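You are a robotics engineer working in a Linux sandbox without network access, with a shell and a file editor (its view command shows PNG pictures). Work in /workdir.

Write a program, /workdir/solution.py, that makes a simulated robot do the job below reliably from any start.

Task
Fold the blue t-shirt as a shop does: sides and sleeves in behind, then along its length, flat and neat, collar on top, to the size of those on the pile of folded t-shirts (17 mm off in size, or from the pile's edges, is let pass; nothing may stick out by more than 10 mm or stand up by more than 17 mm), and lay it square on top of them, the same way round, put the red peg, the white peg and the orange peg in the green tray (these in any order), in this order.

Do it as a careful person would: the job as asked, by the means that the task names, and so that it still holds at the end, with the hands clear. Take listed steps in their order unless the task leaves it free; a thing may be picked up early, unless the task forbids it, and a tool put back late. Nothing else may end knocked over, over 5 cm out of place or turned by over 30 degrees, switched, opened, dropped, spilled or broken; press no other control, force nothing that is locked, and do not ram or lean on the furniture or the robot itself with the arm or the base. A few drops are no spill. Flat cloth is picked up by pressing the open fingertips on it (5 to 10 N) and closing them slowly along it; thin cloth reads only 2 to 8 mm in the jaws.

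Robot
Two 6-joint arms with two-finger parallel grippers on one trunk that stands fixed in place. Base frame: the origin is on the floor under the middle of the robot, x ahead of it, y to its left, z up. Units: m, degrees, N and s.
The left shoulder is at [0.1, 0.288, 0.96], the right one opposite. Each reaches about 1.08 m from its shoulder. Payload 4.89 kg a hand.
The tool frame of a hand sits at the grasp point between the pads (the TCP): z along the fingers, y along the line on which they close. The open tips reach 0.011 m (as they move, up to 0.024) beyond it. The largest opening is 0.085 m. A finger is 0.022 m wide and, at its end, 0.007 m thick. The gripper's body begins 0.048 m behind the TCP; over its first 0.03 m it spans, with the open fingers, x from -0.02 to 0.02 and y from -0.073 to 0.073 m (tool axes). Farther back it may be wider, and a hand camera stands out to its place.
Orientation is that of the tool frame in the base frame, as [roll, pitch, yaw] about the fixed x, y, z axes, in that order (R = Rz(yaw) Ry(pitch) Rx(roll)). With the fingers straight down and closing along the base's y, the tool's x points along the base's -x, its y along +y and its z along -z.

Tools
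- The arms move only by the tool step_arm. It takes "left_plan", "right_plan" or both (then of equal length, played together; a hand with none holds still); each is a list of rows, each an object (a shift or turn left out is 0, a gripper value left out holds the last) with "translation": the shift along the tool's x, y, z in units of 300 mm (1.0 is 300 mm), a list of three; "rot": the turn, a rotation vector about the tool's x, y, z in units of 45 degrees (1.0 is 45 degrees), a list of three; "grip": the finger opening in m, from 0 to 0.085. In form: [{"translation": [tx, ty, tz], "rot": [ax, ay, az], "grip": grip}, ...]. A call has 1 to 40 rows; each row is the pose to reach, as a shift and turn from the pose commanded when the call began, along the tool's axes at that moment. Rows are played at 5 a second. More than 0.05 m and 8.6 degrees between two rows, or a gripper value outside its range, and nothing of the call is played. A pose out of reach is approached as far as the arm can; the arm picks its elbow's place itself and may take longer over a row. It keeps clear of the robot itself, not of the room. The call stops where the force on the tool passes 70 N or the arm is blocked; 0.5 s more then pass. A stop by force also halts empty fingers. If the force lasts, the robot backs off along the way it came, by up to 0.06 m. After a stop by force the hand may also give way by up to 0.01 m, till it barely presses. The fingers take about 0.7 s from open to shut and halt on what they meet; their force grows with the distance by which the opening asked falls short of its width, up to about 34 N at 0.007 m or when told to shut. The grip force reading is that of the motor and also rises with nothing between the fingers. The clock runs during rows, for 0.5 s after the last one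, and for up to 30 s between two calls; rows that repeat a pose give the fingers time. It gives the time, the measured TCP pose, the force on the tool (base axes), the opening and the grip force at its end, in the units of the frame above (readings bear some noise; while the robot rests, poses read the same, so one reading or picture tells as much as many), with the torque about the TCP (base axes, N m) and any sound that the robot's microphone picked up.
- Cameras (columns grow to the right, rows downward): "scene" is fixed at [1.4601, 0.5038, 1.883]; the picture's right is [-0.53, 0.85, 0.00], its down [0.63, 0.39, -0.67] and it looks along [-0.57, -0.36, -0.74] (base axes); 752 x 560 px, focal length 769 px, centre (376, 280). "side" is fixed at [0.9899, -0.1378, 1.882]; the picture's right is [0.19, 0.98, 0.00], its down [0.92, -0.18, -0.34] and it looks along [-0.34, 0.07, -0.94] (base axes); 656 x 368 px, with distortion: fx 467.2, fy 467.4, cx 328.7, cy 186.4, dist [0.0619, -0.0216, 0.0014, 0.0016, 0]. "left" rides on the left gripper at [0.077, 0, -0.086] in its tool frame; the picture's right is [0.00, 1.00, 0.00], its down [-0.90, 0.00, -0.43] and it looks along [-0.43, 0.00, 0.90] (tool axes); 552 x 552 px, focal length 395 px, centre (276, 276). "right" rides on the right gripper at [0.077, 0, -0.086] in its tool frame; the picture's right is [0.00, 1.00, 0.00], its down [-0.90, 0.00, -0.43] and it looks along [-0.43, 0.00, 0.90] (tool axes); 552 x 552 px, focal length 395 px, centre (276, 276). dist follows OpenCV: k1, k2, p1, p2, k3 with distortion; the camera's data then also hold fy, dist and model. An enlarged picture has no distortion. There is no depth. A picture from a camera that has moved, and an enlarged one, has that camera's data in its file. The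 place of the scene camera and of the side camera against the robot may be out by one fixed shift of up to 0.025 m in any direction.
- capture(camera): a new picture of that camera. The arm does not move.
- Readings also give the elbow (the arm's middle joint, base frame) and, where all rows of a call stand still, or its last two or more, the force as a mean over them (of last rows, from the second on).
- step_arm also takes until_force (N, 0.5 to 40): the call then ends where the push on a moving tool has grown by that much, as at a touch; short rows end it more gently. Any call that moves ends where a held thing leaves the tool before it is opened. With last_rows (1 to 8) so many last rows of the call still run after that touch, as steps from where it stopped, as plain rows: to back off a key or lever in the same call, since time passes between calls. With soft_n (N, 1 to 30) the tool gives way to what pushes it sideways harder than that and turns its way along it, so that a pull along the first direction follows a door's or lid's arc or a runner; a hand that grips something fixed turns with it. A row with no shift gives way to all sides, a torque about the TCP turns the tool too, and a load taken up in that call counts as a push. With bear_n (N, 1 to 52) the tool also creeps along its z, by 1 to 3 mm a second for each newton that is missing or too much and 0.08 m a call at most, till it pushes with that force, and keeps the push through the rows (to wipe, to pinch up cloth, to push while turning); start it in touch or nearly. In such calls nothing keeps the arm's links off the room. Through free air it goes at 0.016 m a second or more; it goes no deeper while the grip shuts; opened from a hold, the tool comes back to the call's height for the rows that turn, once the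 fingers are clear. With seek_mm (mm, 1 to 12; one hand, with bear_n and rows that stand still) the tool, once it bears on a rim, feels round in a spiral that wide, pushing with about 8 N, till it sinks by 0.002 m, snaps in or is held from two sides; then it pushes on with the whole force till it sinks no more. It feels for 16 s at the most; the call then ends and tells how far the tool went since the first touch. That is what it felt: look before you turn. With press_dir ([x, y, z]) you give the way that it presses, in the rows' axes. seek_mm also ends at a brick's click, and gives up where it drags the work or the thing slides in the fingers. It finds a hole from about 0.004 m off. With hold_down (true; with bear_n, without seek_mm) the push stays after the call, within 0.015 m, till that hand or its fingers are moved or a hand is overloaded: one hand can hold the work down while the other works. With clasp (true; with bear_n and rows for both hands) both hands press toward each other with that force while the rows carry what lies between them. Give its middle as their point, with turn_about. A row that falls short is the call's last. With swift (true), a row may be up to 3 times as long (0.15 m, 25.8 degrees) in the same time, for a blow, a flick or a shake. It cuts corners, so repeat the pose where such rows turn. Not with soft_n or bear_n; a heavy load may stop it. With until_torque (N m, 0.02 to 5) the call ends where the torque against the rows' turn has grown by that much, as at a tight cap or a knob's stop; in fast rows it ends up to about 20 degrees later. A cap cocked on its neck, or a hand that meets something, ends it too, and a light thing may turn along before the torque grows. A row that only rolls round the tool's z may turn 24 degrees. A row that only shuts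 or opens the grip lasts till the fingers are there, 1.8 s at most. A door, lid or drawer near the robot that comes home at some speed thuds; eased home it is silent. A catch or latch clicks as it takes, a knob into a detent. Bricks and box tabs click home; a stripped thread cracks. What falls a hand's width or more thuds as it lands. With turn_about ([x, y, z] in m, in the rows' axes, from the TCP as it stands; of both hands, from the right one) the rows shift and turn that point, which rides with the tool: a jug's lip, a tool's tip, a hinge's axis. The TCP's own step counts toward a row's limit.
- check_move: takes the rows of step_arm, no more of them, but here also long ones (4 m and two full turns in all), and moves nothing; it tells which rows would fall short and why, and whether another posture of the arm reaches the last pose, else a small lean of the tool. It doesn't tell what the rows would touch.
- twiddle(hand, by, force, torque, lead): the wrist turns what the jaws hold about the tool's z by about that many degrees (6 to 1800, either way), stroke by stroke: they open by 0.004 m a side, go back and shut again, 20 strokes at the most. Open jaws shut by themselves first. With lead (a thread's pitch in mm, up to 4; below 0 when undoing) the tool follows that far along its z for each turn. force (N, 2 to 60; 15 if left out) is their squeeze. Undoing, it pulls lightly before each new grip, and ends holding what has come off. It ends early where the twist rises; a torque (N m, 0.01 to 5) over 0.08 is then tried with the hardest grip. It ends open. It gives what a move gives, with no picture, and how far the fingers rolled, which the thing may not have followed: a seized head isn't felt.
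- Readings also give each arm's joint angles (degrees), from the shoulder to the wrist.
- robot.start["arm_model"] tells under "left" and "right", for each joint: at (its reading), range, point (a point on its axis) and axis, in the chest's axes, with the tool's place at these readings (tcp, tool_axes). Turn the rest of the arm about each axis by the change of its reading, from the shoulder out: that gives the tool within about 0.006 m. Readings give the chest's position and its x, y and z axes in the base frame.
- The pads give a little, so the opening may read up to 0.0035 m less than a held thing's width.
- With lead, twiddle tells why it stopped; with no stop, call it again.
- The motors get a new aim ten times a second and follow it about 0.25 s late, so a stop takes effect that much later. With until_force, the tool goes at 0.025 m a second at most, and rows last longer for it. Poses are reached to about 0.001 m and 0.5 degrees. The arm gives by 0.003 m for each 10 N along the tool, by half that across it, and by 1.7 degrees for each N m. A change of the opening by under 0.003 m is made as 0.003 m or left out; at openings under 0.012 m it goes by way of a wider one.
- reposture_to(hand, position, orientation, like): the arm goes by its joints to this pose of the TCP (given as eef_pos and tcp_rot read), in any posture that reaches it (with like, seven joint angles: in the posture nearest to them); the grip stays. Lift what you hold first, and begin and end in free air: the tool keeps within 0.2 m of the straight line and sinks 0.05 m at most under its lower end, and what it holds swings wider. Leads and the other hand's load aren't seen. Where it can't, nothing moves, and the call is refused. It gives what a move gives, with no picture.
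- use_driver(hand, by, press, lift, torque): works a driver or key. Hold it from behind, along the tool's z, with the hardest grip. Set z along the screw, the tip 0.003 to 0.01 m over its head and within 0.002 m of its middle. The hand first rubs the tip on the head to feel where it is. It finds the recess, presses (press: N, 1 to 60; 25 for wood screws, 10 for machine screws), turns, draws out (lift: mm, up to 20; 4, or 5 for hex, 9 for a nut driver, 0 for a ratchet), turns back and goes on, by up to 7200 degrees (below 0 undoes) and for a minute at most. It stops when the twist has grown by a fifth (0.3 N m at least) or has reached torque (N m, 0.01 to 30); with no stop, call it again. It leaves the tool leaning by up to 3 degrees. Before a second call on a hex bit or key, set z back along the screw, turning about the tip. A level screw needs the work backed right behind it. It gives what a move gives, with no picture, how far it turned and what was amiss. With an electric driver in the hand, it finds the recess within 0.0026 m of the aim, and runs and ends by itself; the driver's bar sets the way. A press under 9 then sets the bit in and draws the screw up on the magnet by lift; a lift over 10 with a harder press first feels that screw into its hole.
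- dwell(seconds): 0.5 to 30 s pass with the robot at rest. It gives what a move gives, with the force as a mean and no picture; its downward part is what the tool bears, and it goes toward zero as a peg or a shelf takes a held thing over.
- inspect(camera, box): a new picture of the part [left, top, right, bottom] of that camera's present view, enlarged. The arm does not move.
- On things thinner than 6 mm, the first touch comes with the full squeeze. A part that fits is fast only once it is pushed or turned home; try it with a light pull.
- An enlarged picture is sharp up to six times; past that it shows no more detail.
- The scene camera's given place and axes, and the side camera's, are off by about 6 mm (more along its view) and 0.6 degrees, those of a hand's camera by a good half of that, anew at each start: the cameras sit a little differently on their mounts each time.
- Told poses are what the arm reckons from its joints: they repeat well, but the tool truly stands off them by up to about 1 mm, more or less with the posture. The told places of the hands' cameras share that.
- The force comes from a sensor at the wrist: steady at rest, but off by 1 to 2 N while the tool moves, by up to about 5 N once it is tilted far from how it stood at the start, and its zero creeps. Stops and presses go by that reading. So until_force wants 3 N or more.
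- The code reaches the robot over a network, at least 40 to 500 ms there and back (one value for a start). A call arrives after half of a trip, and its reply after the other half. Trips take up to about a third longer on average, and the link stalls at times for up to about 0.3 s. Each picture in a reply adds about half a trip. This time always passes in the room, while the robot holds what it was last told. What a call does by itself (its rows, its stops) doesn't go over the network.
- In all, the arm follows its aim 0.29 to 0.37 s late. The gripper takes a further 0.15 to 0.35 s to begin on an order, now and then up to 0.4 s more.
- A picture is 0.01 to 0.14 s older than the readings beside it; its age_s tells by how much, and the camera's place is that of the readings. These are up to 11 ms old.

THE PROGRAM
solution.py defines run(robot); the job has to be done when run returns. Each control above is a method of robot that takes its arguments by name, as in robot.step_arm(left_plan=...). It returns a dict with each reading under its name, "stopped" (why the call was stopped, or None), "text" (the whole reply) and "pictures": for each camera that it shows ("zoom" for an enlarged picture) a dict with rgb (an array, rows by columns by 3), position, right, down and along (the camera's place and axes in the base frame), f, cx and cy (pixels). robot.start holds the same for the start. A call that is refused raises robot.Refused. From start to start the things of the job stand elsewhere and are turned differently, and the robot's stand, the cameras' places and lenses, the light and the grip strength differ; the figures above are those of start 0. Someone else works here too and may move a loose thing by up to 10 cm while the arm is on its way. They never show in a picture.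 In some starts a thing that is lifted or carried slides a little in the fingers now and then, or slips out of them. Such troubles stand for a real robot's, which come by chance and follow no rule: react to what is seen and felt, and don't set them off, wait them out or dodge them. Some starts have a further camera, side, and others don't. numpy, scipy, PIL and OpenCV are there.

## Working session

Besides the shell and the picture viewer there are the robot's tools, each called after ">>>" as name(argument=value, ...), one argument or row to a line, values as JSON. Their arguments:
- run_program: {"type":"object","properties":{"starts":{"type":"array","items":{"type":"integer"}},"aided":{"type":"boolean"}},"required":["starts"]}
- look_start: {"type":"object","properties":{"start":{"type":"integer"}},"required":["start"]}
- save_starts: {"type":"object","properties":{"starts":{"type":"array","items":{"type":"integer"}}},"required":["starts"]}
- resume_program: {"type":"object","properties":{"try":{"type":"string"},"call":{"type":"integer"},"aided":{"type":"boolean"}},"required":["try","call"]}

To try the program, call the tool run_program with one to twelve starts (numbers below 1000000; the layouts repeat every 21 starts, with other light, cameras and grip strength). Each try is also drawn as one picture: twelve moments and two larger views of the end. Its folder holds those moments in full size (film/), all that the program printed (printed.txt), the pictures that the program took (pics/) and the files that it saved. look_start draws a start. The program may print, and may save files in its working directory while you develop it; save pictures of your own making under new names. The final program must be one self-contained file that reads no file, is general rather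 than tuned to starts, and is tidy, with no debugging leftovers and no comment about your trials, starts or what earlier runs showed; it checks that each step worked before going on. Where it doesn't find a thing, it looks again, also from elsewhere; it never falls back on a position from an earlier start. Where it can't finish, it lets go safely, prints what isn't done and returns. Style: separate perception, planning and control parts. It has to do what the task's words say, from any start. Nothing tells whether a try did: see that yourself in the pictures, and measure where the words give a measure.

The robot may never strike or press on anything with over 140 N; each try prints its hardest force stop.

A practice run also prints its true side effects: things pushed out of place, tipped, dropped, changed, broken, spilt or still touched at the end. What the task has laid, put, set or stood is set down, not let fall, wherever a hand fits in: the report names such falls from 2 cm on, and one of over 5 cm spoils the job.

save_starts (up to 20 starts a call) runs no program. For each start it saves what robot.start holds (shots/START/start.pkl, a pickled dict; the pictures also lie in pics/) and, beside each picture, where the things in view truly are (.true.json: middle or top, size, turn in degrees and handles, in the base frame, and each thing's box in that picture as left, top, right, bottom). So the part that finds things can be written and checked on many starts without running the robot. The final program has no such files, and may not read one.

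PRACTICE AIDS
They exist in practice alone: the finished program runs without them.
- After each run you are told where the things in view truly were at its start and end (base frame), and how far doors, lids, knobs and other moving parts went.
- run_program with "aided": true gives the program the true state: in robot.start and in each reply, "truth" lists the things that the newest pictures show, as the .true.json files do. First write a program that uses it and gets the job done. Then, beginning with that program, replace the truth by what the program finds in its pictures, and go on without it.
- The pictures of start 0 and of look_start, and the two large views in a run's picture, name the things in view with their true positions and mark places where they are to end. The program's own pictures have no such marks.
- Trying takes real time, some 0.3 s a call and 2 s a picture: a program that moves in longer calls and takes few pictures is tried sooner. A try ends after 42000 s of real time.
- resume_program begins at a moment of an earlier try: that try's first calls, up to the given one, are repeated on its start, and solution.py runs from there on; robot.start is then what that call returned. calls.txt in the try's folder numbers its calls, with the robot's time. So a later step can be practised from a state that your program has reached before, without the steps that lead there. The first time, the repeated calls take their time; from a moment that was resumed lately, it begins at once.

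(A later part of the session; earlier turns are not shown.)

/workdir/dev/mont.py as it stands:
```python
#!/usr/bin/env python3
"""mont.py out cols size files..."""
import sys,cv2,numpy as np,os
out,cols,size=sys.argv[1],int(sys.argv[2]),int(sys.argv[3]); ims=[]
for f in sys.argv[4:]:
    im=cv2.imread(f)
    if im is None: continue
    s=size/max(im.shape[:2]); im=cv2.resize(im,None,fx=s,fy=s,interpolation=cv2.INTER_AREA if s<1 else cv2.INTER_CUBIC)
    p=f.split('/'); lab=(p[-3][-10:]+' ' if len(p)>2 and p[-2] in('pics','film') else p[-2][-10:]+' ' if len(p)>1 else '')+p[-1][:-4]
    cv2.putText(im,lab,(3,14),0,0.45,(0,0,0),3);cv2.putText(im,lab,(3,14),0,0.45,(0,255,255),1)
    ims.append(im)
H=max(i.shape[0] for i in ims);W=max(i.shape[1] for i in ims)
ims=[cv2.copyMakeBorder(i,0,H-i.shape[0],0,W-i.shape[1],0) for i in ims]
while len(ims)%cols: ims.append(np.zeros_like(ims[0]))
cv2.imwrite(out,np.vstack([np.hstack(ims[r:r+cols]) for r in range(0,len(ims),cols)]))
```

>>> run_program(
  starts=[0,1,2,3,4,5,6,7,8,9],
  aided=true,
)

```text
start 0: the program ran to its end; ended at 19 s after 15 calls; force stops 0; side effects: none; picture: runs/014_start0/film.png
truly, at the start (base frame, m): blue t-shirt middle [0.955, 0.29, 0.775], its own corners (two of the hem, then the upper outer ends) [[1.0, 0.264, 0.747], [0.935, 0.277, 0.747], [0.867, 0.279, 0.747], [1.024, 0.32, 0.747]], the middle of its top edge [0.902, 0.311, 0.768], 20% lying open; red peg middle [0.733, 0.391, 0.748], turned -5.0 degrees; peg dish top [0.73, -0.54, 0.744], turned -90.0 degrees; white peg middle [0.71, 0.256, 0.748], turned -8.0 degrees; orange peg middle [0.808, 0.061, 0.748], turned 2.0 degrees
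truly, at the end (base frame, m): blue t-shirt middle [0.955, 0.29, 0.775], its own corners (two of the hem, then the upper outer ends) [[1.0, 0.264, 0.747], [0.935, 0.277, 0.747], [0.867, 0.279, 0.747], [1.024, 0.32, 0.747]], the middle of its top edge [0.902, 0.311, 0.768], 20% lying open; red peg middle [0.733, 0.391, 0.748], turned -5.0 degrees; peg dish top [0.73, -0.54, 0.744], turned -90.0 degrees; white peg middle [0.71, 0.256, 0.748], turned -8.0 degrees; orange peg middle [0.808, 0.061, 0.748], turned 2.0 degrees; green tray middle [0.73, -0.54, 0.757], turned -90.0 degrees; wicker basket middle [0.955, 0.284, 0.775], turned -7.0 degrees; folded red t-shirt middle [1.025, -0.428, 0.771], turned -107.0 degrees; folded white t-shirt middle [1.024, -0.423, 0.75], turned -110.0 degrees

start 1: the program ran to its end; ended at 11 s after 15 calls; force stops 0; side effects: none; picture: runs/014_start1/film.png
truly, at the start (base frame, m): blue t-shirt middle [0.91, 0.085, 0.775], its own corners (two of the hem, then the upper outer ends) [[0.962, 0.08, 0.747], [0.897, 0.066, 0.747], [0.834, 0.04, 0.747], [0.961, 0.141, 0.747]], the middle of its top edge [0.853, 0.083, 0.768], 20% lying open; red peg middle [0.669, 0.201, 0.748], turned 158.0 degrees; peg dish top [0.68, -0.74, 0.744], turned -90.0 degrees; white peg middle [0.656, 0.079, 0.748], turned -20.0 degrees; orange peg middle [0.666, 0.008, 0.748], turned -10.0 degrees
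truly, at the end (base frame, m): blue t-shirt middle [0.91, 0.085, 0.775], its own corners (two of the hem, then the upper outer ends) [[0.962, 0.08, 0.747], [0.897, 0.066, 0.747], [0.834, 0.04, 0.747], [0.961, 0.141, 0.747]], the middle of its top edge [0.853, 0.083, 0.768], 20% lying open; red peg middle [0.669, 0.201, 0.748], turned 158.0 degrees; peg dish top [0.68, -0.74, 0.744], turned -90.0 degrees; white peg middle [0.656, 0.079, 0.748], turned -20.0 degrees; orange peg middle [0.666, 0.008, 0.748], turned -10.0 degrees; green tray middle [0.68, -0.74, 0.757], turned -90.0 degrees; folded red t-shirt middle [0.936, -0.622, 0.771], turned -74.0 degrees; folded white t-shirt middle [0.935, -0.614, 0.75], turned -77.0 degrees; wicker basket middle [0.913, 0.08, 0.775], turned 17.0 degrees

start 2: the program ran to its end; ended at 19 s after 15 calls; force stops 0; side effects: none; picture: runs/014_start2/film.png
truly, at the start (base frame, m): blue t-shirt middle [0.957, 0.379, 0.775], its own corners (two of the hem, then the upper outer ends) [[0.998, 0.346, 0.747], [0.936, 0.37, 0.747], [0.87, 0.384, 0.747], [1.031, 0.396, 0.747]], the middle of its top edge [0.909, 0.409, 0.768], 20% lying open; red peg middle [0.734, 0.434, 0.748], turned -92.0 degrees; peg dish top [0.73, -0.44, 0.744], turned -90.0 degrees; white peg middle [0.712, 0.353, 0.748], turned -2.0 degrees; orange peg middle [0.691, 0.177, 0.748], turned -88.0 degrees
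truly, at the end (base frame, m): blue t-shirt middle [0.957, 0.379, 0.775], its own corners (two of the hem, then the upper outer ends) [[0.998, 0.346, 0.747], [0.936, 0.37, 0.747], [0.87, 0.384, 0.747], [1.031, 0.396, 0.747]], the middle of its top edge [0.909, 0.409, 0.768], 20% lying open; red peg middle [0.734, 0.434, 0.748], turned -92.0 degrees; peg dish top [0.73, -0.44, 0.744], turned -90.0 degrees; white peg middle [0.712, 0.353, 0.748], turned -2.0 degrees; orange peg middle [0.691, 0.177, 0.748], turned -88.0 degrees; green tray middle [0.73, -0.44, 0.757], turned -90.0 degrees; folded red t-shirt middle [0.968, -0.473, 0.771], turned -106.0 degrees; folded white t-shirt middle [0.967, -0.469, 0.75], turned -109.0 degrees; wicker basket middle [0.957, 0.373, 0.775], turned -17.0 degrees

start 3: the program ran to its end; ended at 15 s after 15 calls; force stops 0; side effects: none; picture: runs/014_start3/film.png
truly, at the start (base frame, m): blue t-shirt middle [0.968, 0.371, 0.775], its own corners (two of the hem, then the upper outer ends) [[1.013, 0.345, 0.747], [0.949, 0.359, 0.747], [0.88, 0.361, 0.747], [1.037, 0.401, 0.747]], the middle of its top edge [0.915, 0.392, 0.768], 20% lying open; red peg middle [0.719, 0.449, 0.748], turned -3.0 degrees; peg dish top [0.73, -0.44, 0.744], turned -90.0 degrees; white peg middle [0.699, 0.401, 0.748], turned 3.0 degrees; orange peg middle [0.743, 0.192, 0.748], turned -125.0 degrees
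truly, at the end (base frame, m): blue t-shirt middle [0.968, 0.371, 0.775], its own corners (two of the hem, then the upper outer ends) [[1.013, 0.345, 0.747], [0.949, 0.359, 0.747], [0.88, 0.361, 0.747], [1.037, 0.401, 0.747]], the middle of its top edge [0.915, 0.392, 0.768], 20% lying open; red peg middle [0.719, 0.449, 0.748], turned -3.0 degrees; peg dish top [0.73, -0.44, 0.744], turned -90.0 degrees; white peg middle [0.699, 0.401, 0.748], turned 3.0 degrees; orange peg middle [0.743, 0.192, 0.748], turned -125.0 degrees; green tray middle [0.73, -0.44, 0.757], turned -90.0 degrees; folded red t-shirt middle [0.985, -0.409, 0.771], turned -60.0 degrees; folded white t-shirt middle [0.981, -0.41, 0.75], turned -63.0 degrees; wicker basket middle [0.969, 0.366, 0.775], turned -7.0 degrees

start 4: the program ran to its end; ended at 17 s after 15 calls; force stops 0; side effects: none; picture: runs/014_start4/film.png
truly, at the start (base frame, m): blue t-shirt middle [0.905, 0.592, 0.775], its own corners (two of the hem, then the upper outer ends) [[0.952, 0.569, 0.747], [0.887, 0.578, 0.747], [0.819, 0.576, 0.747], [0.973, 0.625, 0.747]], the middle of its top edge [0.851, 0.609, 0.768], 21% lying open; red peg middle [0.693, 0.719, 0.748], turned 66.0 degrees; peg dish top [0.68, -0.19, 0.744], turned -90.0 degrees; white peg middle [0.665, 0.61, 0.748], turned 17.0 degrees; orange peg middle [0.707, 0.486, 0.748], turned -101.0 degrees; green tray middle [0.68, -0.19, 0.757], turned -90.0 degrees
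truly, at the end (base frame, m): blue t-shirt middle [0.905, 0.592, 0.775], its own corners (two of the hem, then the upper outer ends) [[0.952, 0.569, 0.747], [0.887, 0.578, 0.747], [0.819, 0.576, 0.747], [0.973, 0.625, 0.747]], the middle of its top edge [0.851, 0.609, 0.768], 21% lying open; red peg middle [0.693, 0.719, 0.748], turned 66.0 degrees; peg dish top [0.68, -0.19, 0.744], turned -90.0 degrees; white peg middle [0.665, 0.61, 0.748], turned 17.0 degrees; orange peg middle [0.707, 0.486, 0.748], turned -101.0 degrees; green tray middle [0.68, -0.19, 0.757], turned -90.0 degrees; wicker basket middle [0.906, 0.586, 0.775], turned -3.0 degrees; folded red t-shirt middle [0.955, -0.068, 0.771], turned -73.0 degrees; folded white t-shirt middle [0.953, -0.061, 0.75], turned -76.0 degrees

start 5: the program ran to its end; ended at 12 s after 15 calls; force stops 0; side effects: none; picture: runs/014_start5/film.png
truly, at the start (base frame, m): blue t-shirt middle [0.872, 0.067, 0.775], its own corners (two of the hem, then the upper outer ends) [[0.92, 0.046, 0.747], [0.854, 0.052, 0.747], [0.786, 0.047, 0.747], [0.938, 0.104, 0.747]], the middle of its top edge [0.817, 0.082, 0.768], 20% lying open; red peg middle [0.692, 0.247, 0.748], turned 32.0 degrees; peg dish top [0.68, -0.69, 0.744], turned -90.0 degrees; white peg middle [0.658, 0.099, 0.748], turned -5.0 degrees; orange peg middle [0.691, 0.001, 0.748], turned -102.0 degrees; wicker basket middle [0.873, 0.061, 0.775], turned -1.0 degrees
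truly, at the end (base frame, m): blue t-shirt middle [0.872, 0.067, 0.775], its own corners (two of the hem, then the upper outer ends) [[0.92, 0.046, 0.747], [0.854, 0.052, 0.747], [0.786, 0.047, 0.747], [0.938, 0.104, 0.747]], the middle of its top edge [0.817, 0.082, 0.768], 20% lying open; red peg middle [0.692, 0.247, 0.748], turned 32.0 degrees; peg dish top [0.68, -0.69, 0.744], turned -90.0 degrees; white peg middle [0.658, 0.099, 0.748], turned -5.0 degrees; orange peg middle [0.691, 0.001, 0.748], turned -102.0 degrees; green tray middle [0.68, -0.69, 0.757], turned -90.0 degrees; folded red t-shirt middle [0.931, -0.603, 0.771], turned -103.0 degrees; wicker basket middle [0.873, 0.061, 0.775], turned -1.0 degrees; folded white t-shirt middle [0.929, -0.602, 0.75], turned -105.0 degrees

start 6: the program ran to its end; ended at 19 s after 15 calls; force stops 0; side effects: none; picture: runs/014_start6/film.png
truly, at the start (base frame, m): blue t-shirt middle [0.907, 0.119, 0.775], its own corners (two of the hem, then the upper outer ends) [[0.958, 0.11, 0.747], [0.893, 0.1, 0.747], [0.829, 0.079, 0.747], [0.962, 0.17, 0.747]], the middle of its top edge [0.85, 0.12, 0.768], 20% lying open; red peg middle [0.654, 0.245, 0.748], turned 92.0 degrees; peg dish top [0.68, -0.69, 0.744], turned -90.0 degrees; white peg middle [0.65, 0.168, 0.748], turned -3.0 degrees; orange peg middle [0.64, 0.069, 0.748], turned 117.0 degrees; wicker basket middle [0.91, 0.114, 0.775], turned 13.0 degrees
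truly, at the end (base frame, m): blue t-shirt middle [0.907, 0.119, 0.775], its own corners (two of the hem, then the upper outer ends) [[0.958, 0.11, 0.747], [0.893, 0.1, 0.747], [0.829, 0.079, 0.747], [0.962, 0.17, 0.747]], the middle of its top edge [0.85, 0.12, 0.768], 20% lying open; red peg middle [0.654, 0.245, 0.748], turned 92.0 degrees; peg dish top [0.68, -0.69, 0.744], turned -90.0 degrees; white peg middle [0.65, 0.168, 0.748], turned -3.0 degrees; orange peg middle [0.64, 0.069, 0.748], turned 117.0 degrees; green tray middle [0.68, -0.69, 0.757], turned -90.0 degrees; wicker basket middle [0.91, 0.114, 0.775], turned 13.0 degrees; folded red t-shirt middle [1.007, -0.692, 0.771], turned -111.0 degrees; folded white t-shirt middle [1.005, -0.684, 0.75], turned -114.0 degrees

start 7: the program ran to its end; ended at 12 s after 15 calls; force stops 0; side effects: none; picture: runs/014_start7/film.png
truly, at the start (base frame, m): blue t-shirt middle [0.951, 0.151, 0.775], its own corners (two of the hem, then the upper outer ends) [[1.002, 0.141, 0.747], [0.937, 0.133, 0.747], [0.872, 0.114, 0.747], [1.008, 0.201, 0.747]], the middle of its top edge [0.894, 0.154, 0.768], 20% lying open; red peg middle [0.707, 0.324, 0.748], turned 123.0 degrees; peg dish top [0.73, -0.64, 0.744], turned -90.0 degrees; white peg middle [0.704, 0.193, 0.748], turned 11.0 degrees; orange peg middle [0.701, 0.1, 0.748], turned -42.0 degrees
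truly, at the end (base frame, m): blue t-shirt middle [0.951, 0.151, 0.775], its own corners (two of the hem, then the upper outer ends) [[1.002, 0.141, 0.747], [0.937, 0.133, 0.747], [0.872, 0.114, 0.747], [1.008, 0.201, 0.747]], the middle of its top edge [0.894, 0.154, 0.768], 20% lying open; red peg middle [0.707, 0.324, 0.748], turned 123.0 degrees; peg dish top [0.73, -0.64, 0.744], turned -90.0 degrees; white peg middle [0.704, 0.193, 0.748], turned 11.0 degrees; orange peg middle [0.701, 0.1, 0.748], turned -42.0 degrees; green tray middle [0.73, -0.64, 0.757], turned -90.0 degrees; folded red t-shirt middle [0.952, -0.602, 0.771], turned -85.0 degrees; folded white t-shirt middle [0.953, -0.597, 0.75], turned -88.0 degrees; wicker basket middle [0.954, 0.146, 0.775], turned 11.0 degrees

start 8: the program ran to its end; ended at 14 s after 15 calls; force stops 0; side effects: none; picture: runs/014_start8/film.png
truly, at the start (base frame, m): blue t-shirt middle [0.904, 0.129, 0.775], its own corners (two of the hem, then the upper outer ends) [[0.95, 0.105, 0.747], [0.885, 0.116, 0.747], [0.817, 0.116, 0.747], [0.972, 0.161, 0.747]], the middle of its top edge [0.85, 0.149, 0.768], 20% lying open; red peg middle [0.651, 0.222, 0.748], turned -29.0 degrees; peg dish top [0.68, -0.69, 0.744], turned -90.0 degrees; white peg middle [0.669, 0.101, 0.748], turned -12.0 degrees; orange peg middle [0.748, -0.121, 0.748], turned -115.0 degrees
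truly, at the end (base frame, m): blue t-shirt middle [0.904, 0.129, 0.775], its own corners (two of the hem, then the upper outer ends) [[0.95, 0.105, 0.747], [0.885, 0.116, 0.747], [0.817, 0.116, 0.747], [0.972, 0.161, 0.747]], the middle of its top edge [0.85, 0.149, 0.768], 20% lying open; red peg middle [0.651, 0.222, 0.748], turned -29.0 degrees; peg dish top [0.68, -0.69, 0.744], turned -90.0 degrees; white peg middle [0.669, 0.101, 0.748], turned -12.0 degrees; orange peg middle [0.748, -0.121, 0.748], turned -115.0 degrees; green tray middle [0.68, -0.69, 0.757], turned -90.0 degrees; folded red t-shirt middle [0.916, -0.686, 0.771], turned -119.0 degrees; folded white t-shirt middle [0.914, -0.678, 0.75], turned -122.0 degrees; wicker basket middle [0.905, 0.124, 0.775], turned -5.0 degrees

start 9: the program ran to its end; ended at 12 s after 15 calls; force stops 0; side effects: none; picture: runs/014_start9/film.png
truly, at the start (base frame, m): blue t-shirt middle [0.905, 0.298, 0.775], its own corners (two of the hem, then the upper outer ends) [[0.95, 0.272, 0.747], [0.885, 0.285, 0.747], [0.817, 0.288, 0.747], [0.974, 0.327, 0.747]], the middle of its top edge [0.852, 0.319, 0.768], 20% lying open; red peg middle [0.675, 0.413, 0.748], turned -71.0 degrees; peg dish top [0.68, -0.49, 0.744], turned -90.0 degrees; white peg middle [0.664, 0.321, 0.748], turned 6.0 degrees; orange peg middle [0.662, 0.113, 0.748], turned -89.0 degrees; wicker basket middle [0.905, 0.292, 0.775], turned -7.0 degrees
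truly, at the end (base frame, m): blue t-shirt middle [0.905, 0.298, 0.775], its own corners (two of the hem, then the upper outer ends) [[0.95, 0.272, 0.747], [0.885, 0.285, 0.747], [0.817, 0.288, 0.747], [0.974, 0.327, 0.747]], the middle of its top edge [0.852, 0.319, 0.768], 20% lying open; red peg middle [0.675, 0.413, 0.748], turned -71.0 degrees; peg dish top [0.68, -0.49, 0.744], turned -90.0 degrees; white peg middle [0.664, 0.321, 0.748], turned 6.0 degrees; orange peg middle [0.662, 0.113, 0.748], turned -89.0 degrees; green tray middle [0.68, -0.49, 0.757], turned -90.0 degrees; folded red t-shirt middle [0.924, -0.414, 0.771], turned -111.0 degrees; folded white t-shirt middle [0.923, -0.407, 0.75], turned -114.0 degrees; wicker basket middle [0.905, 0.292, 0.775], turned -7.0 degrees
```

>>> run_program(
  starts=[10,11,12,13,14,15,16,17,18,19],
  aided=true,
)

```text
start 10: the program ran to its end; ended at 12 s after 15 calls; force stops 0; side effects: none; picture: runs/015_start10/film.png
truly, at the start (base frame, m): blue t-shirt middle [0.903, 0.449, 0.775], its own corners (two of the hem, then the upper outer ends) [[0.952, 0.431, 0.747], [0.886, 0.434, 0.747], [0.818, 0.426, 0.747], [0.967, 0.489, 0.747]], the middle of its top edge [0.848, 0.462, 0.768], 20% lying open; red peg middle [0.681, 0.488, 0.748], turned 77.0 degrees; peg dish top [0.68, -0.39, 0.744], turned -90.0 degrees; white peg middle [0.679, 0.384, 0.748], turned -22.0 degrees; orange peg middle [0.715, 0.27, 0.748], turned -90.0 degrees
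truly, at the end (base frame, m): blue t-shirt middle [0.903, 0.449, 0.775], its own corners (two of the hem, then the upper outer ends) [[0.952, 0.431, 0.747], [0.886, 0.434, 0.747], [0.818, 0.426, 0.747], [0.967, 0.489, 0.747]], the middle of its top edge [0.848, 0.462, 0.768], 20% lying open; red peg middle [0.681, 0.488, 0.748], turned 77.0 degrees; peg dish top [0.68, -0.39, 0.744], turned -90.0 degrees; white peg middle [0.679, 0.384, 0.748], turned -22.0 degrees; orange peg middle [0.715, 0.27, 0.748], turned -90.0 degrees; green tray middle [0.68, -0.39, 0.757], turned -90.0 degrees; folded red t-shirt middle [0.925, -0.288, 0.771], turned -103.0 degrees; folded white t-shirt middle [0.924, -0.287, 0.75], turned -106.0 degrees; wicker basket middle [0.905, 0.444, 0.775], turned 2.0 degrees

start 11: the program ran to its end; ended at 13 s after 15 calls; force stops 0; side effects: none; picture: runs/015_start11/film.png
truly, at the start (base frame, m): blue t-shirt middle [0.95, 0.536, 0.775], its own corners (two of the hem, then the upper outer ends) [[0.995, 0.51, 0.747], [0.93, 0.524, 0.747], [0.862, 0.527, 0.747], [1.02, 0.564, 0.747]], the middle of its top edge [0.897, 0.558, 0.768], 20% lying open; red peg middle [0.715, 0.6, 0.748], turned -18.0 degrees; peg dish top [0.73, -0.24, 0.744], turned -90.0 degrees; white peg middle [0.696, 0.542, 0.748], turned 0.0 degrees; orange peg middle [0.717, 0.467, 0.748], turned -79.0 degrees
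truly, at the end (base frame, m): blue t-shirt middle [0.95, 0.536, 0.775], its own corners (two of the hem, then the upper outer ends) [[0.995, 0.51, 0.747], [0.93, 0.524, 0.747], [0.862, 0.527, 0.747], [1.02, 0.564, 0.747]], the middle of its top edge [0.897, 0.558, 0.768], 20% lying open; red peg middle [0.715, 0.6, 0.748], turned -18.0 degrees; peg dish top [0.73, -0.24, 0.744], turned -90.0 degrees; white peg middle [0.696, 0.542, 0.748], turned 0.0 degrees; orange peg middle [0.717, 0.467, 0.748], turned -79.0 degrees; green tray middle [0.73, -0.24, 0.757], turned -90.0 degrees; folded red t-shirt middle [0.97, -0.19, 0.771], turned -62.0 degrees; folded white t-shirt middle [0.966, -0.192, 0.75], turned -65.0 degrees; wicker basket middle [0.95, 0.531, 0.775], turned -8.0 degrees

start 12: the program ran to its end; ended at 12 s after 15 calls; force stops 0; side effects: none; picture: runs/015_start12/film.png
truly, at the start (base frame, m): blue t-shirt middle [0.896, 0.055, 0.775], its own corners (two of the hem, then the upper outer ends) [[0.943, 0.033, 0.747], [0.878, 0.041, 0.747], [0.81, 0.038, 0.747], [0.962, 0.09, 0.747]], the middle of its top edge [0.841, 0.072, 0.768], 21% lying open; red peg middle [0.742, 0.236, 0.748], turned 20.0 degrees; peg dish top [0.68, -0.74, 0.744], turned -90.0 degrees; white peg middle [0.683, 0.124, 0.748], turned -101.0 degrees; orange peg middle [0.784, -0.164, 0.748], turned 38.0 degrees
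truly, at the end (base frame, m): blue t-shirt middle [0.896, 0.055, 0.775], its own corners (two of the hem, then the upper outer ends) [[0.943, 0.033, 0.747], [0.878, 0.041, 0.747], [0.81, 0.038, 0.747], [0.962, 0.09, 0.747]], the middle of its top edge [0.841, 0.072, 0.768], 21% lying open; red peg middle [0.742, 0.236, 0.748], turned 20.0 degrees; peg dish top [0.68, -0.74, 0.744], turned -90.0 degrees; white peg middle [0.683, 0.124, 0.748], turned -101.0 degrees; orange peg middle [0.784, -0.164, 0.748], turned 38.0 degrees; green tray middle [0.68, -0.74, 0.757], turned -90.0 degrees; folded red t-shirt middle [0.888, -0.616, 0.771], turned -89.0 degrees; folded white t-shirt middle [0.886, -0.612, 0.75], turned -91.0 degrees; wicker basket middle [0.897, 0.05, 0.775], turned -2.0 degrees

start 13: the program ran to its end; ended at 13 s after 15 calls; force stops 0; side effects: none; picture: runs/015_start13/film.png
truly, at the start (base frame, m): blue t-shirt middle [0.901, 0.025, 0.775], its own corners (two of the hem, then the upper outer ends) [[0.947, 0.001, 0.747], [0.882, 0.011, 0.747], [0.814, 0.011, 0.747], [0.969, 0.057, 0.747]], the middle of its top edge [0.847, 0.044, 0.768], 20% lying open; red peg middle [0.694, 0.081, 0.748], turned 74.0 degrees; peg dish top [0.68, -0.79, 0.744], turned -90.0 degrees; white peg middle [0.667, -0.006, 0.748], turned -12.0 degrees; orange peg middle [0.679, -0.102, 0.748], turned 159.0 degrees; wicker basket middle [0.902, 0.019, 0.775], turned -4.0 degrees; green tray middle [0.68, -0.79, 0.757], turned -90.0 degrees
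truly, at the end (base frame, m): blue t-shirt middle [0.901, 0.025, 0.775], its own corners (two of the hem, then the upper outer ends) [[0.947, 0.001, 0.747], [0.882, 0.011, 0.747], [0.814, 0.011, 0.747], [0.969, 0.057, 0.747]], the middle of its top edge [0.847, 0.044, 0.768], 20% lying open; red peg middle [0.694, 0.081, 0.748], turned 74.0 degrees; peg dish top [0.68, -0.79, 0.744], turned -90.0 degrees; white peg middle [0.667, -0.006, 0.748], turned -12.0 degrees; orange peg middle [0.679, -0.102, 0.748], turned 159.0 degrees; green tray middle [0.68, -0.79, 0.757], turned -90.0 degrees; folded red t-shirt middle [0.896, -0.762, 0.771], turned -83.0 degrees; folded white t-shirt middle [0.896, -0.755, 0.75], turned -85.0 degrees; wicker basket middle [0.902, 0.019, 0.775], turned -4.0 degrees

start 14: the program ran to its end; ended at 10 s after 15 calls; force stops 0; side effects: none; picture: runs/015_start14/film.png
truly, at the start (base frame, m): blue t-shirt middle [0.91, 0.088, 0.775], its own corners (two of the hem, then the upper outer ends) [[0.958, 0.068, 0.747], [0.892, 0.073, 0.747], [0.824, 0.067, 0.747], [0.975, 0.126, 0.747]], the middle of its top edge [0.855, 0.102, 0.768], 20% lying open; red peg middle [0.676, 0.232, 0.748], turned 69.0 degrees; peg dish top [0.68, -0.74, 0.744], turned -90.0 degrees; white peg middle [0.654, 0.05, 0.748], turned 11.0 degrees; orange peg middle [0.742, -0.119, 0.748], turned -107.0 degrees
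truly, at the end (base frame, m): blue t-shirt middle [0.91, 0.088, 0.775], its own corners (two of the hem, then the upper outer ends) [[0.958, 0.068, 0.747], [0.892, 0.073, 0.747], [0.824, 0.067, 0.747], [0.975, 0.126, 0.747]], the middle of its top edge [0.855, 0.102, 0.768], 20% lying open; red peg middle [0.676, 0.232, 0.748], turned 69.0 degrees; peg dish top [0.68, -0.74, 0.744], turned -90.0 degrees; white peg middle [0.654, 0.05, 0.748], turned 11.0 degrees; orange peg middle [0.742, -0.119, 0.748], turned -107.0 degrees; green tray middle [0.68, -0.74, 0.757], turned -90.0 degrees; folded red t-shirt middle [0.961, -0.758, 0.771], turned -85.0 degrees; folded white t-shirt middle [0.961, -0.752, 0.75], turned -88.0 degrees; wicker basket middle [0.911, 0.083, 0.775], turned 0.0 degrees

start 15: the program ran to its end; ended at 12 s after 15 calls; force stops 0; side effects: none; picture: runs/015_start15/film.png
truly, at the start (base frame, m): blue t-shirt middle [0.896, 0.092, 0.775], its own corners (two of the hem, then the upper outer ends) [[0.943, 0.069, 0.747], [0.878, 0.079, 0.747], [0.81, 0.077, 0.747], [0.964, 0.126, 0.747]], the middle of its top edge [0.842, 0.11, 0.768], 21% lying open; red peg middle [0.697, 0.258, 0.748], turned 18.0 degrees; peg dish top [0.68, -0.69, 0.744], turned -90.0 degrees; white peg middle [0.668, 0.156, 0.748], turned -82.0 degrees; orange peg middle [0.739, -0.132, 0.748], turned 7.0 degrees
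truly, at the end (base frame, m): blue t-shirt middle [0.896, 0.092, 0.775], its own corners (two of the hem, then the upper outer ends) [[0.943, 0.069, 0.747], [0.878, 0.079, 0.747], [0.81, 0.077, 0.747], [0.964, 0.126, 0.747]], the middle of its top edge [0.842, 0.11, 0.768], 21% lying open; red peg middle [0.697, 0.258, 0.748], turned 18.0 degrees; peg dish top [0.68, -0.69, 0.744], turned -90.0 degrees; white peg middle [0.668, 0.156, 0.748], turned -82.0 degrees; orange peg middle [0.739, -0.132, 0.748], turned 7.0 degrees; green tray middle [0.68, -0.69, 0.757], turned -90.0 degrees; folded red t-shirt middle [0.909, -0.699, 0.771], turned -106.0 degrees; folded white t-shirt middle [0.907, -0.696, 0.75], turned -109.0 degrees; wicker basket middle [0.897, 0.087, 0.775], turned -4.0 degrees

start 16: the program ran to its end; ended at 12 s after 15 calls; force stops 0; side effects: none; picture: runs/015_start16/film.png
truly, at the start (base frame, m): blue t-shirt middle [0.896, -0.003, 0.775], its own corners (two of the hem, then the upper outer ends) [[0.948, -0.011, 0.747], [0.883, -0.022, 0.747], [0.818, -0.044, 0.747], [0.951, 0.049, 0.747]], the middle of its top edge [0.839, -0.002, 0.768], 20% lying open; red peg middle [0.667, 0.075, 0.748], turned 26.0 degrees; peg dish top [0.68, -0.79, 0.744], turned -90.0 degrees; white peg middle [0.654, -0.018, 0.748], turned -30.0 degrees; orange peg middle [0.651, -0.157, 0.748], turned -72.0 degrees
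truly, at the end (base frame, m): blue t-shirt middle [0.896, -0.003, 0.775], its own corners (two of the hem, then the upper outer ends) [[0.948, -0.011, 0.747], [0.883, -0.022, 0.747], [0.818, -0.044, 0.747], [0.951, 0.049, 0.747]], the middle of its top edge [0.839, -0.002, 0.768], 20% lying open; red peg middle [0.667, 0.075, 0.748], turned 26.0 degrees; peg dish top [0.68, -0.79, 0.744], turned -90.0 degrees; white peg middle [0.654, -0.018, 0.748], turned -30.0 degrees; orange peg middle [0.651, -0.157, 0.748], turned -72.0 degrees; green tray middle [0.68, -0.79, 0.757], turned -90.0 degrees; folded red t-shirt middle [0.909, -0.734, 0.771], turned -57.0 degrees; folded white t-shirt middle [0.905, -0.735, 0.75], turned -59.0 degrees; wicker basket middle [0.899, -0.008, 0.775], turned 14.0 degrees

start 17: the program ran to its end; ended at 15 s after 15 calls; force stops 0; side effects: none; picture: runs/015_start17/film.png
truly, at the start (base frame, m): blue t-shirt middle [0.897, 0.342, 0.775], its own corners (two of the hem, then the upper outer ends) [[0.948, 0.329, 0.747], [0.882, 0.324, 0.747], [0.816, 0.309, 0.747], [0.956, 0.389, 0.747]], the middle of its top edge [0.841, 0.348, 0.768], 20% lying open; red peg middle [0.654, 0.402, 0.748], turned -11.0 degrees; peg dish top [0.68, -0.49, 0.744], turned -90.0 degrees; white peg middle [0.65, 0.263, 0.748], turned 30.0 degrees; orange peg middle [0.73, 0.083, 0.748], turned -49.0 degrees
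truly, at the end (base frame, m): blue t-shirt middle [0.897, 0.342, 0.775], its own corners (two of the hem, then the upper outer ends) [[0.948, 0.329, 0.747], [0.882, 0.324, 0.747], [0.816, 0.309, 0.747], [0.956, 0.389, 0.747]], the middle of its top edge [0.841, 0.348, 0.768], 20% lying open; red peg middle [0.654, 0.402, 0.748], turned -11.0 degrees; peg dish top [0.68, -0.49, 0.744], turned -90.0 degrees; white peg middle [0.65, 0.263, 0.748], turned 30.0 degrees; orange peg middle [0.73, 0.083, 0.748], turned -49.0 degrees; green tray middle [0.68, -0.49, 0.757], turned -90.0 degrees; wicker basket middle [0.899, 0.337, 0.775], turned 9.0 degrees; folded red t-shirt middle [1.001, -0.532, 0.771], turned -93.0 degrees; folded white t-shirt middle [1.0, -0.532, 0.75], turned -96.0 degrees

start 18: the program ran to its end; ended at 13 s after 15 calls; force stops 0; side effects: none; picture: runs/015_start18/film.png
truly, at the start (base frame, m): blue t-shirt middle [0.876, 0.43, 0.775], its own corners (two of the hem, then the upper outer ends) [[0.921, 0.403, 0.747], [0.857, 0.418, 0.747], [0.789, 0.422, 0.747], [0.947, 0.458, 0.747]], the middle of its top edge [0.824, 0.453, 0.768], 20% lying open; red peg middle [0.645, 0.436, 0.748], turned 163.0 degrees; peg dish top [0.68, -0.39, 0.744], turned -90.0 degrees; white peg middle [0.645, 0.377, 0.748], turned 8.0 degrees; orange peg middle [0.683, 0.153, 0.748], turned -135.0 degrees; wicker basket middle [0.877, 0.425, 0.775], turned -9.0 degrees
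truly, at the end (base frame, m): blue t-shirt middle [0.876, 0.43, 0.775], its own corners (two of the hem, then the upper outer ends) [[0.921, 0.403, 0.747], [0.857, 0.418, 0.747], [0.789, 0.422, 0.747], [0.947, 0.458, 0.747]], the middle of its top edge [0.824, 0.453, 0.768], 20% lying open; red peg middle [0.645, 0.436, 0.748], turned 163.0 degrees; peg dish top [0.68, -0.39, 0.744], turned -90.0 degrees; white peg middle [0.645, 0.377, 0.748], turned 8.0 degrees; orange peg middle [0.683, 0.153, 0.748], turned -135.0 degrees; green tray middle [0.68, -0.39, 0.757], turned -90.0 degrees; folded red t-shirt middle [0.917, -0.43, 0.771], turned -65.0 degrees; folded white t-shirt middle [0.914, -0.429, 0.75], turned -67.0 degrees; wicker basket middle [0.877, 0.425, 0.775], turned -9.0 degrees

start 19: the program ran to its end; ended at 13 s after 15 calls; force stops 0; side effects: none; picture: runs/015_start19/film.png
truly, at the start (base frame, m): blue t-shirt middle [0.903, 0.049, 0.775], its own corners (two of the hem, then the upper outer ends) [[0.953, 0.033, 0.747], [0.887, 0.033, 0.747], [0.82, 0.021, 0.747], [0.965, 0.092, 0.747]], the middle of its top edge [0.847, 0.059, 0.768], 20% lying open; red peg middle [0.671, 0.146, 0.748], turned -78.0 degrees; peg dish top [0.68, -0.79, 0.744], turned -90.0 degrees; white peg middle [0.667, 0.01, 0.748], turned -6.0 degrees; orange peg middle [0.653, -0.075, 0.748], turned 91.0 degrees
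truly, at the end (base frame, m): blue t-shirt middle [0.903, 0.049, 0.775], its own corners (two of the hem, then the upper outer ends) [[0.953, 0.033, 0.747], [0.887, 0.033, 0.747], [0.82, 0.021, 0.747], [0.965, 0.092, 0.747]], the middle of its top edge [0.847, 0.059, 0.768], 20% lying open; red peg middle [0.671, 0.146, 0.748], turned -78.0 degrees; peg dish top [0.68, -0.79, 0.744], turned -90.0 degrees; white peg middle [0.667, 0.01, 0.748], turned -6.0 degrees; orange peg middle [0.653, -0.075, 0.748], turned 91.0 degrees; green tray middle [0.68, -0.79, 0.757], turned -90.0 degrees; folded red t-shirt middle [0.936, -0.699, 0.771], turned -117.0 degrees; folded white t-shirt middle [0.934, -0.69, 0.75], turned -120.0 degrees; wicker basket middle [0.905, 0.044, 0.775], turned 5.0 degrees
```

```bash
cd /workdir; ls -la --time-style=full-iso runs/014_start0/log.txt runs/015_start10/log.txt; cat runs/014_start0/log.txt | cut -c1-200
```

```text
-rw-r--r-- 1 agent agent 2235 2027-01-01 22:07:52.083498354 +0000 runs/014_start0/log.txt
-rw-r--r-- 1 agent agent 2268 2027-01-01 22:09:15.175501859 +0000 runs/015_start10/log.txt
#1 t3+2.6 4r R2 | l [0.705 0.732 1.193] [ 2 -8  8] F[-0.4 -0.1 -1.2] w0.0851 | r [ 0.695 -0.081  1.187] [ 2 -7 10] F[ 0.1 -0.6  0.2] w0.0851  
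#2 PIC left scan0l own [[1.0, 0.264, 0.747], [0.935, 0.277, 0.747], [0.867, 0.279, 0.747], [1.024, 0.32, 0.747]] neck [0.902, 0.311, 0.768] top 0.837
#3 PIC right scan0r own [[1.0, 0.264, 0.747], [0.935, 0.277, 0.747], [0.867, 0.279, 0.747], [1.024, 0.32, 0.747]] neck [0.902, 0.311, 0.768] top 0.837
#4 t7+4.0 4r R6 | l [0.72  0.403 1.202] [  0 -11   0] F[ 0.6  0.6 -1.1] w0.0851 | r [ 0.722 -0.401  1.201] [  0 -11   0] F[ 0.5 -0.5 -0.3] w0.0851  
#5 PIC left scan1l own [[1.0, 0.264, 0.747], [0.935, 0.277, 0.747], [0.867, 0.279, 0.747], [1.024, 0.32, 0.747]] neck [0.902, 0.311, 0.768] top 0.837
#6 PIC right scan1r own [[1.0, 0.264, 0.747], [0.935, 0.277, 0.747], [0.867, 0.279, 0.747], [1.024, 0.32, 0.747]] neck [0.902, 0.311, 0.768] top 0.837
#7 t10+3.9 4r R10 | l [0.695 0.084 1.188] [ -2  -7 -10] F[-0.1  0.   0.5] w0.0851 | r [ 0.707 -0.729  1.192] [-2 -9 -8] F[1.1 0.5 0.6] w0.0851  
#8 PIC left scan2l own [[1.0, 0.264, 0.747], [0.935, 0.277, 0.747], [0.867, 0.279, 0.747], [1.024, 0.32, 0.747]] neck [0.902, 0.311, 0.768] top 0.837
#9 PIC right scan2r own [[1.0, 0.264, 0.747], [0.935, 0.277, 0.747], [0.867, 0.279, 0.747], [1.024, 0.32, 0.747]] neck [0.902, 0.311, 0.768] top 0.837
#10 t15+4.2 5r R16 | l [0.867 0.309 1.057] [-1 -2 -3] F[-0.2  0.7  0. ] w0.0851 | r [ 0.88  -0.455  1.019] [ 0 -2 -1] F[0.8 0.3 1.1] w0.0851  
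#11 PIC left basket own [[1.0, 0.264, 0.747], [0.935, 0.277, 0.747], [0.867, 0.279, 0.747], [1.024, 0.32, 0.747]] neck [0.902, 0.311, 0.768] top 0.837
#12 PIC right pile own [[1.0, 0.264, 0.747], [0.935, 0.277, 0.747], [0.867, 0.279, 0.747], [1.024, 0.32, 0.747]] neck [0.902, 0.311, 0.768] top 0.837
#13 t18+3.4 2r R21 | l [0.734 0.257 0.969] [  0 -26   0] F[ 0.8  1.1 -0.8] w0.0851 | r [ 0.754 -0.54   0.915] [  0 -25   0] F[ 0.5 -0.7  0.5] w0.0851  
#14 PIC left pegs own [[1.0, 0.264, 0.747], [0.935, 0.277, 0.747], [0.867, 0.279, 0.747], [1.024, 0.32, 0.747]] neck [0.902, 0.311, 0.768] top 0.837
#15 PIC right tray own [[1.0, 0.264, 0.747], [0.935, 0.277, 0.747], [0.867, 0.279, 0.747], [1.024, 0.32, 0.747]] neck [0.902, 0.311, 0.768] top 0.837
```

```bash
cd /workdir; cat dev/t_fit.py; python3 dev/mont.py tmp/b.png 5 300 runs/014_start0/v0*.png runs/014_start5/v0*.png; cat runs/014_start0/all.json
```

```text
import sys,json,time
exec(open('/workdir/dev/a_geo.py').read()); exec(open('/workdir/dev/b_see.py').read())
def load(f):
    p=json.load(open(f[:-4]+'.json')); p['rgb']=cv2.imread(f)[...,::-1].copy(); return p
def show(plan,lines=(),label='',pts=()):
    o=plan.rgb.astype('f4'); o=np.clip(255*(o/np.percentile(o.max(-1),90)*0.85)**0.85,0,255).astype('u1')[...,::-1].copy()
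    o[~plan.seen]//=2
    for L,c in lines:
        for p in L:
            r,cc=(p-plan.corner)/plan.step; cv2.circle(o,(int(round(cc)),int(round(r))),0,c,-1)
    for p in pts:
        r,cc=(np.array(p[:2])-plan.corner)/plan.step; cv2.drawMarker(o,(int(round(cc)),int(round(r))),(0,0,255),0,7,1)
    o=o[::-1,::-1].copy(); cv2.putText(o,label,(3,13),0,0.42,(0,0,0),3);cv2.putText(o,label,(3,13),0,0.42,(0,255,255),1); return o
def tile(out,ims,cols):
    H=max(i.shape[0] for i in ims);W=max(i.shape[1] for i in ims)
    ims=[cv2.copyMakeBorder(i,0,H-i.shape[0],0,W-i.shape[1],0) for i in ims]
    while len(ims)%cols: ims.append(np.zeros_like(ims[0]))
    cv2.imwrite(out,np.vstack([np.hstack(ims[r:r+cols]) for r in range(0,len(ims),cols)]))
if __name__=='__main__':
    ims=[]
    for f in sys.argv[2:]:
        p=load(f); plan=Plan(View(p),p['truth']['centre'],0.745); m=shirt_mask(plan); t=time.time()
        model=globals()[sys.argv[1]+'_model'](); fr,s=fit_outline(plan,m,model)
        print(f,fr.origin,fr.angle,fr.side,s,time.time()-t)
        ims.append(show(plan,[(fr.place(model[:,:2]),(255,255,255))],f'{f.split("/")[-2]} {s:.2f}'))
    tile('/workdir/tmp/a.png',ims,3)
{"blue t-shirt": {"name": "blue t-shirt", "centre": [0.955, 0.29, 0.775], "corners": [[0.916, 0.187, 0.748], [1.046, 0.243, 0.748], [0.973, 0.386, 0.782], [0.857, 0.296, 0.752]], "top_z": 0.837, "own_corners": [[1.0, 0.264, 0.747], [0.935, 0.277, 0.747], [0.867, 0.279, 0.747], [1.024, 0.32, 0.747]], "lies_open": 0.2, "neck": [0.902, 0.311, 0.768]}, "red peg": {"name": "red peg", "centre": [0.733, 0.391, 0.748], "size": [0.096, 0.019, 0.016], "yaw": -5.0, "tilt": 0, "foot_top_z": [0.74, 0.756]}, "peg dish": {"name": "peg dish", "top": [0.73, -0.54, 0.744], "size": [0.144, 0.104], "yaw": -90.0}, "white peg": {"name":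 "white peg", "centre": [0.71, 0.256, 0.748], "size": [0.096, 0.019, 0.016], "yaw": -8.0, "tilt": 0, "foot_top_z": [0.74, 0.756]}, "orange peg": {"name": "orange peg", "centre": [0.808, 0.061, 0.748], "size": [0.096, 0.019, 0.016], "yaw": 2.0, "tilt": 0, "foot_top_z": [0.74, 0.756]}, "folded red t-shirt": {"name": "folded red t-shirt", "centre": [1.025, -0.428, 0.771], "size": [0.189, 0.229, 0.021], "yaw": -107.0, "tilt": 0, "foot_top_z": [0.761, 0.782]}, "folded white t-shirt": {"name": "folded white t-shirt", "centre": [1.024, -0.423, 0.75], "size": [0.189, 0.229, 0.021], "yaw": -110.0, "tilt": 0, "foot_top_z": [0.738, 0.762]}, "wicker basket": {"name": "wicker basket", "centre": [0.955, 0.284, 0.775], "size": [0.29, 0.24, 0.07], "yaw": -7.0, "tilt": 0, "foot_top_z": [0.74, 0.81]}, "green tray": {"name": "green tray", "centre": [0.73, -0.54, 0.757], "size": [0.15, 0.11, 0.035], "yaw": -90.0, "tilt": 0, "foot_top_z": [0.74, 0.775]}}
```

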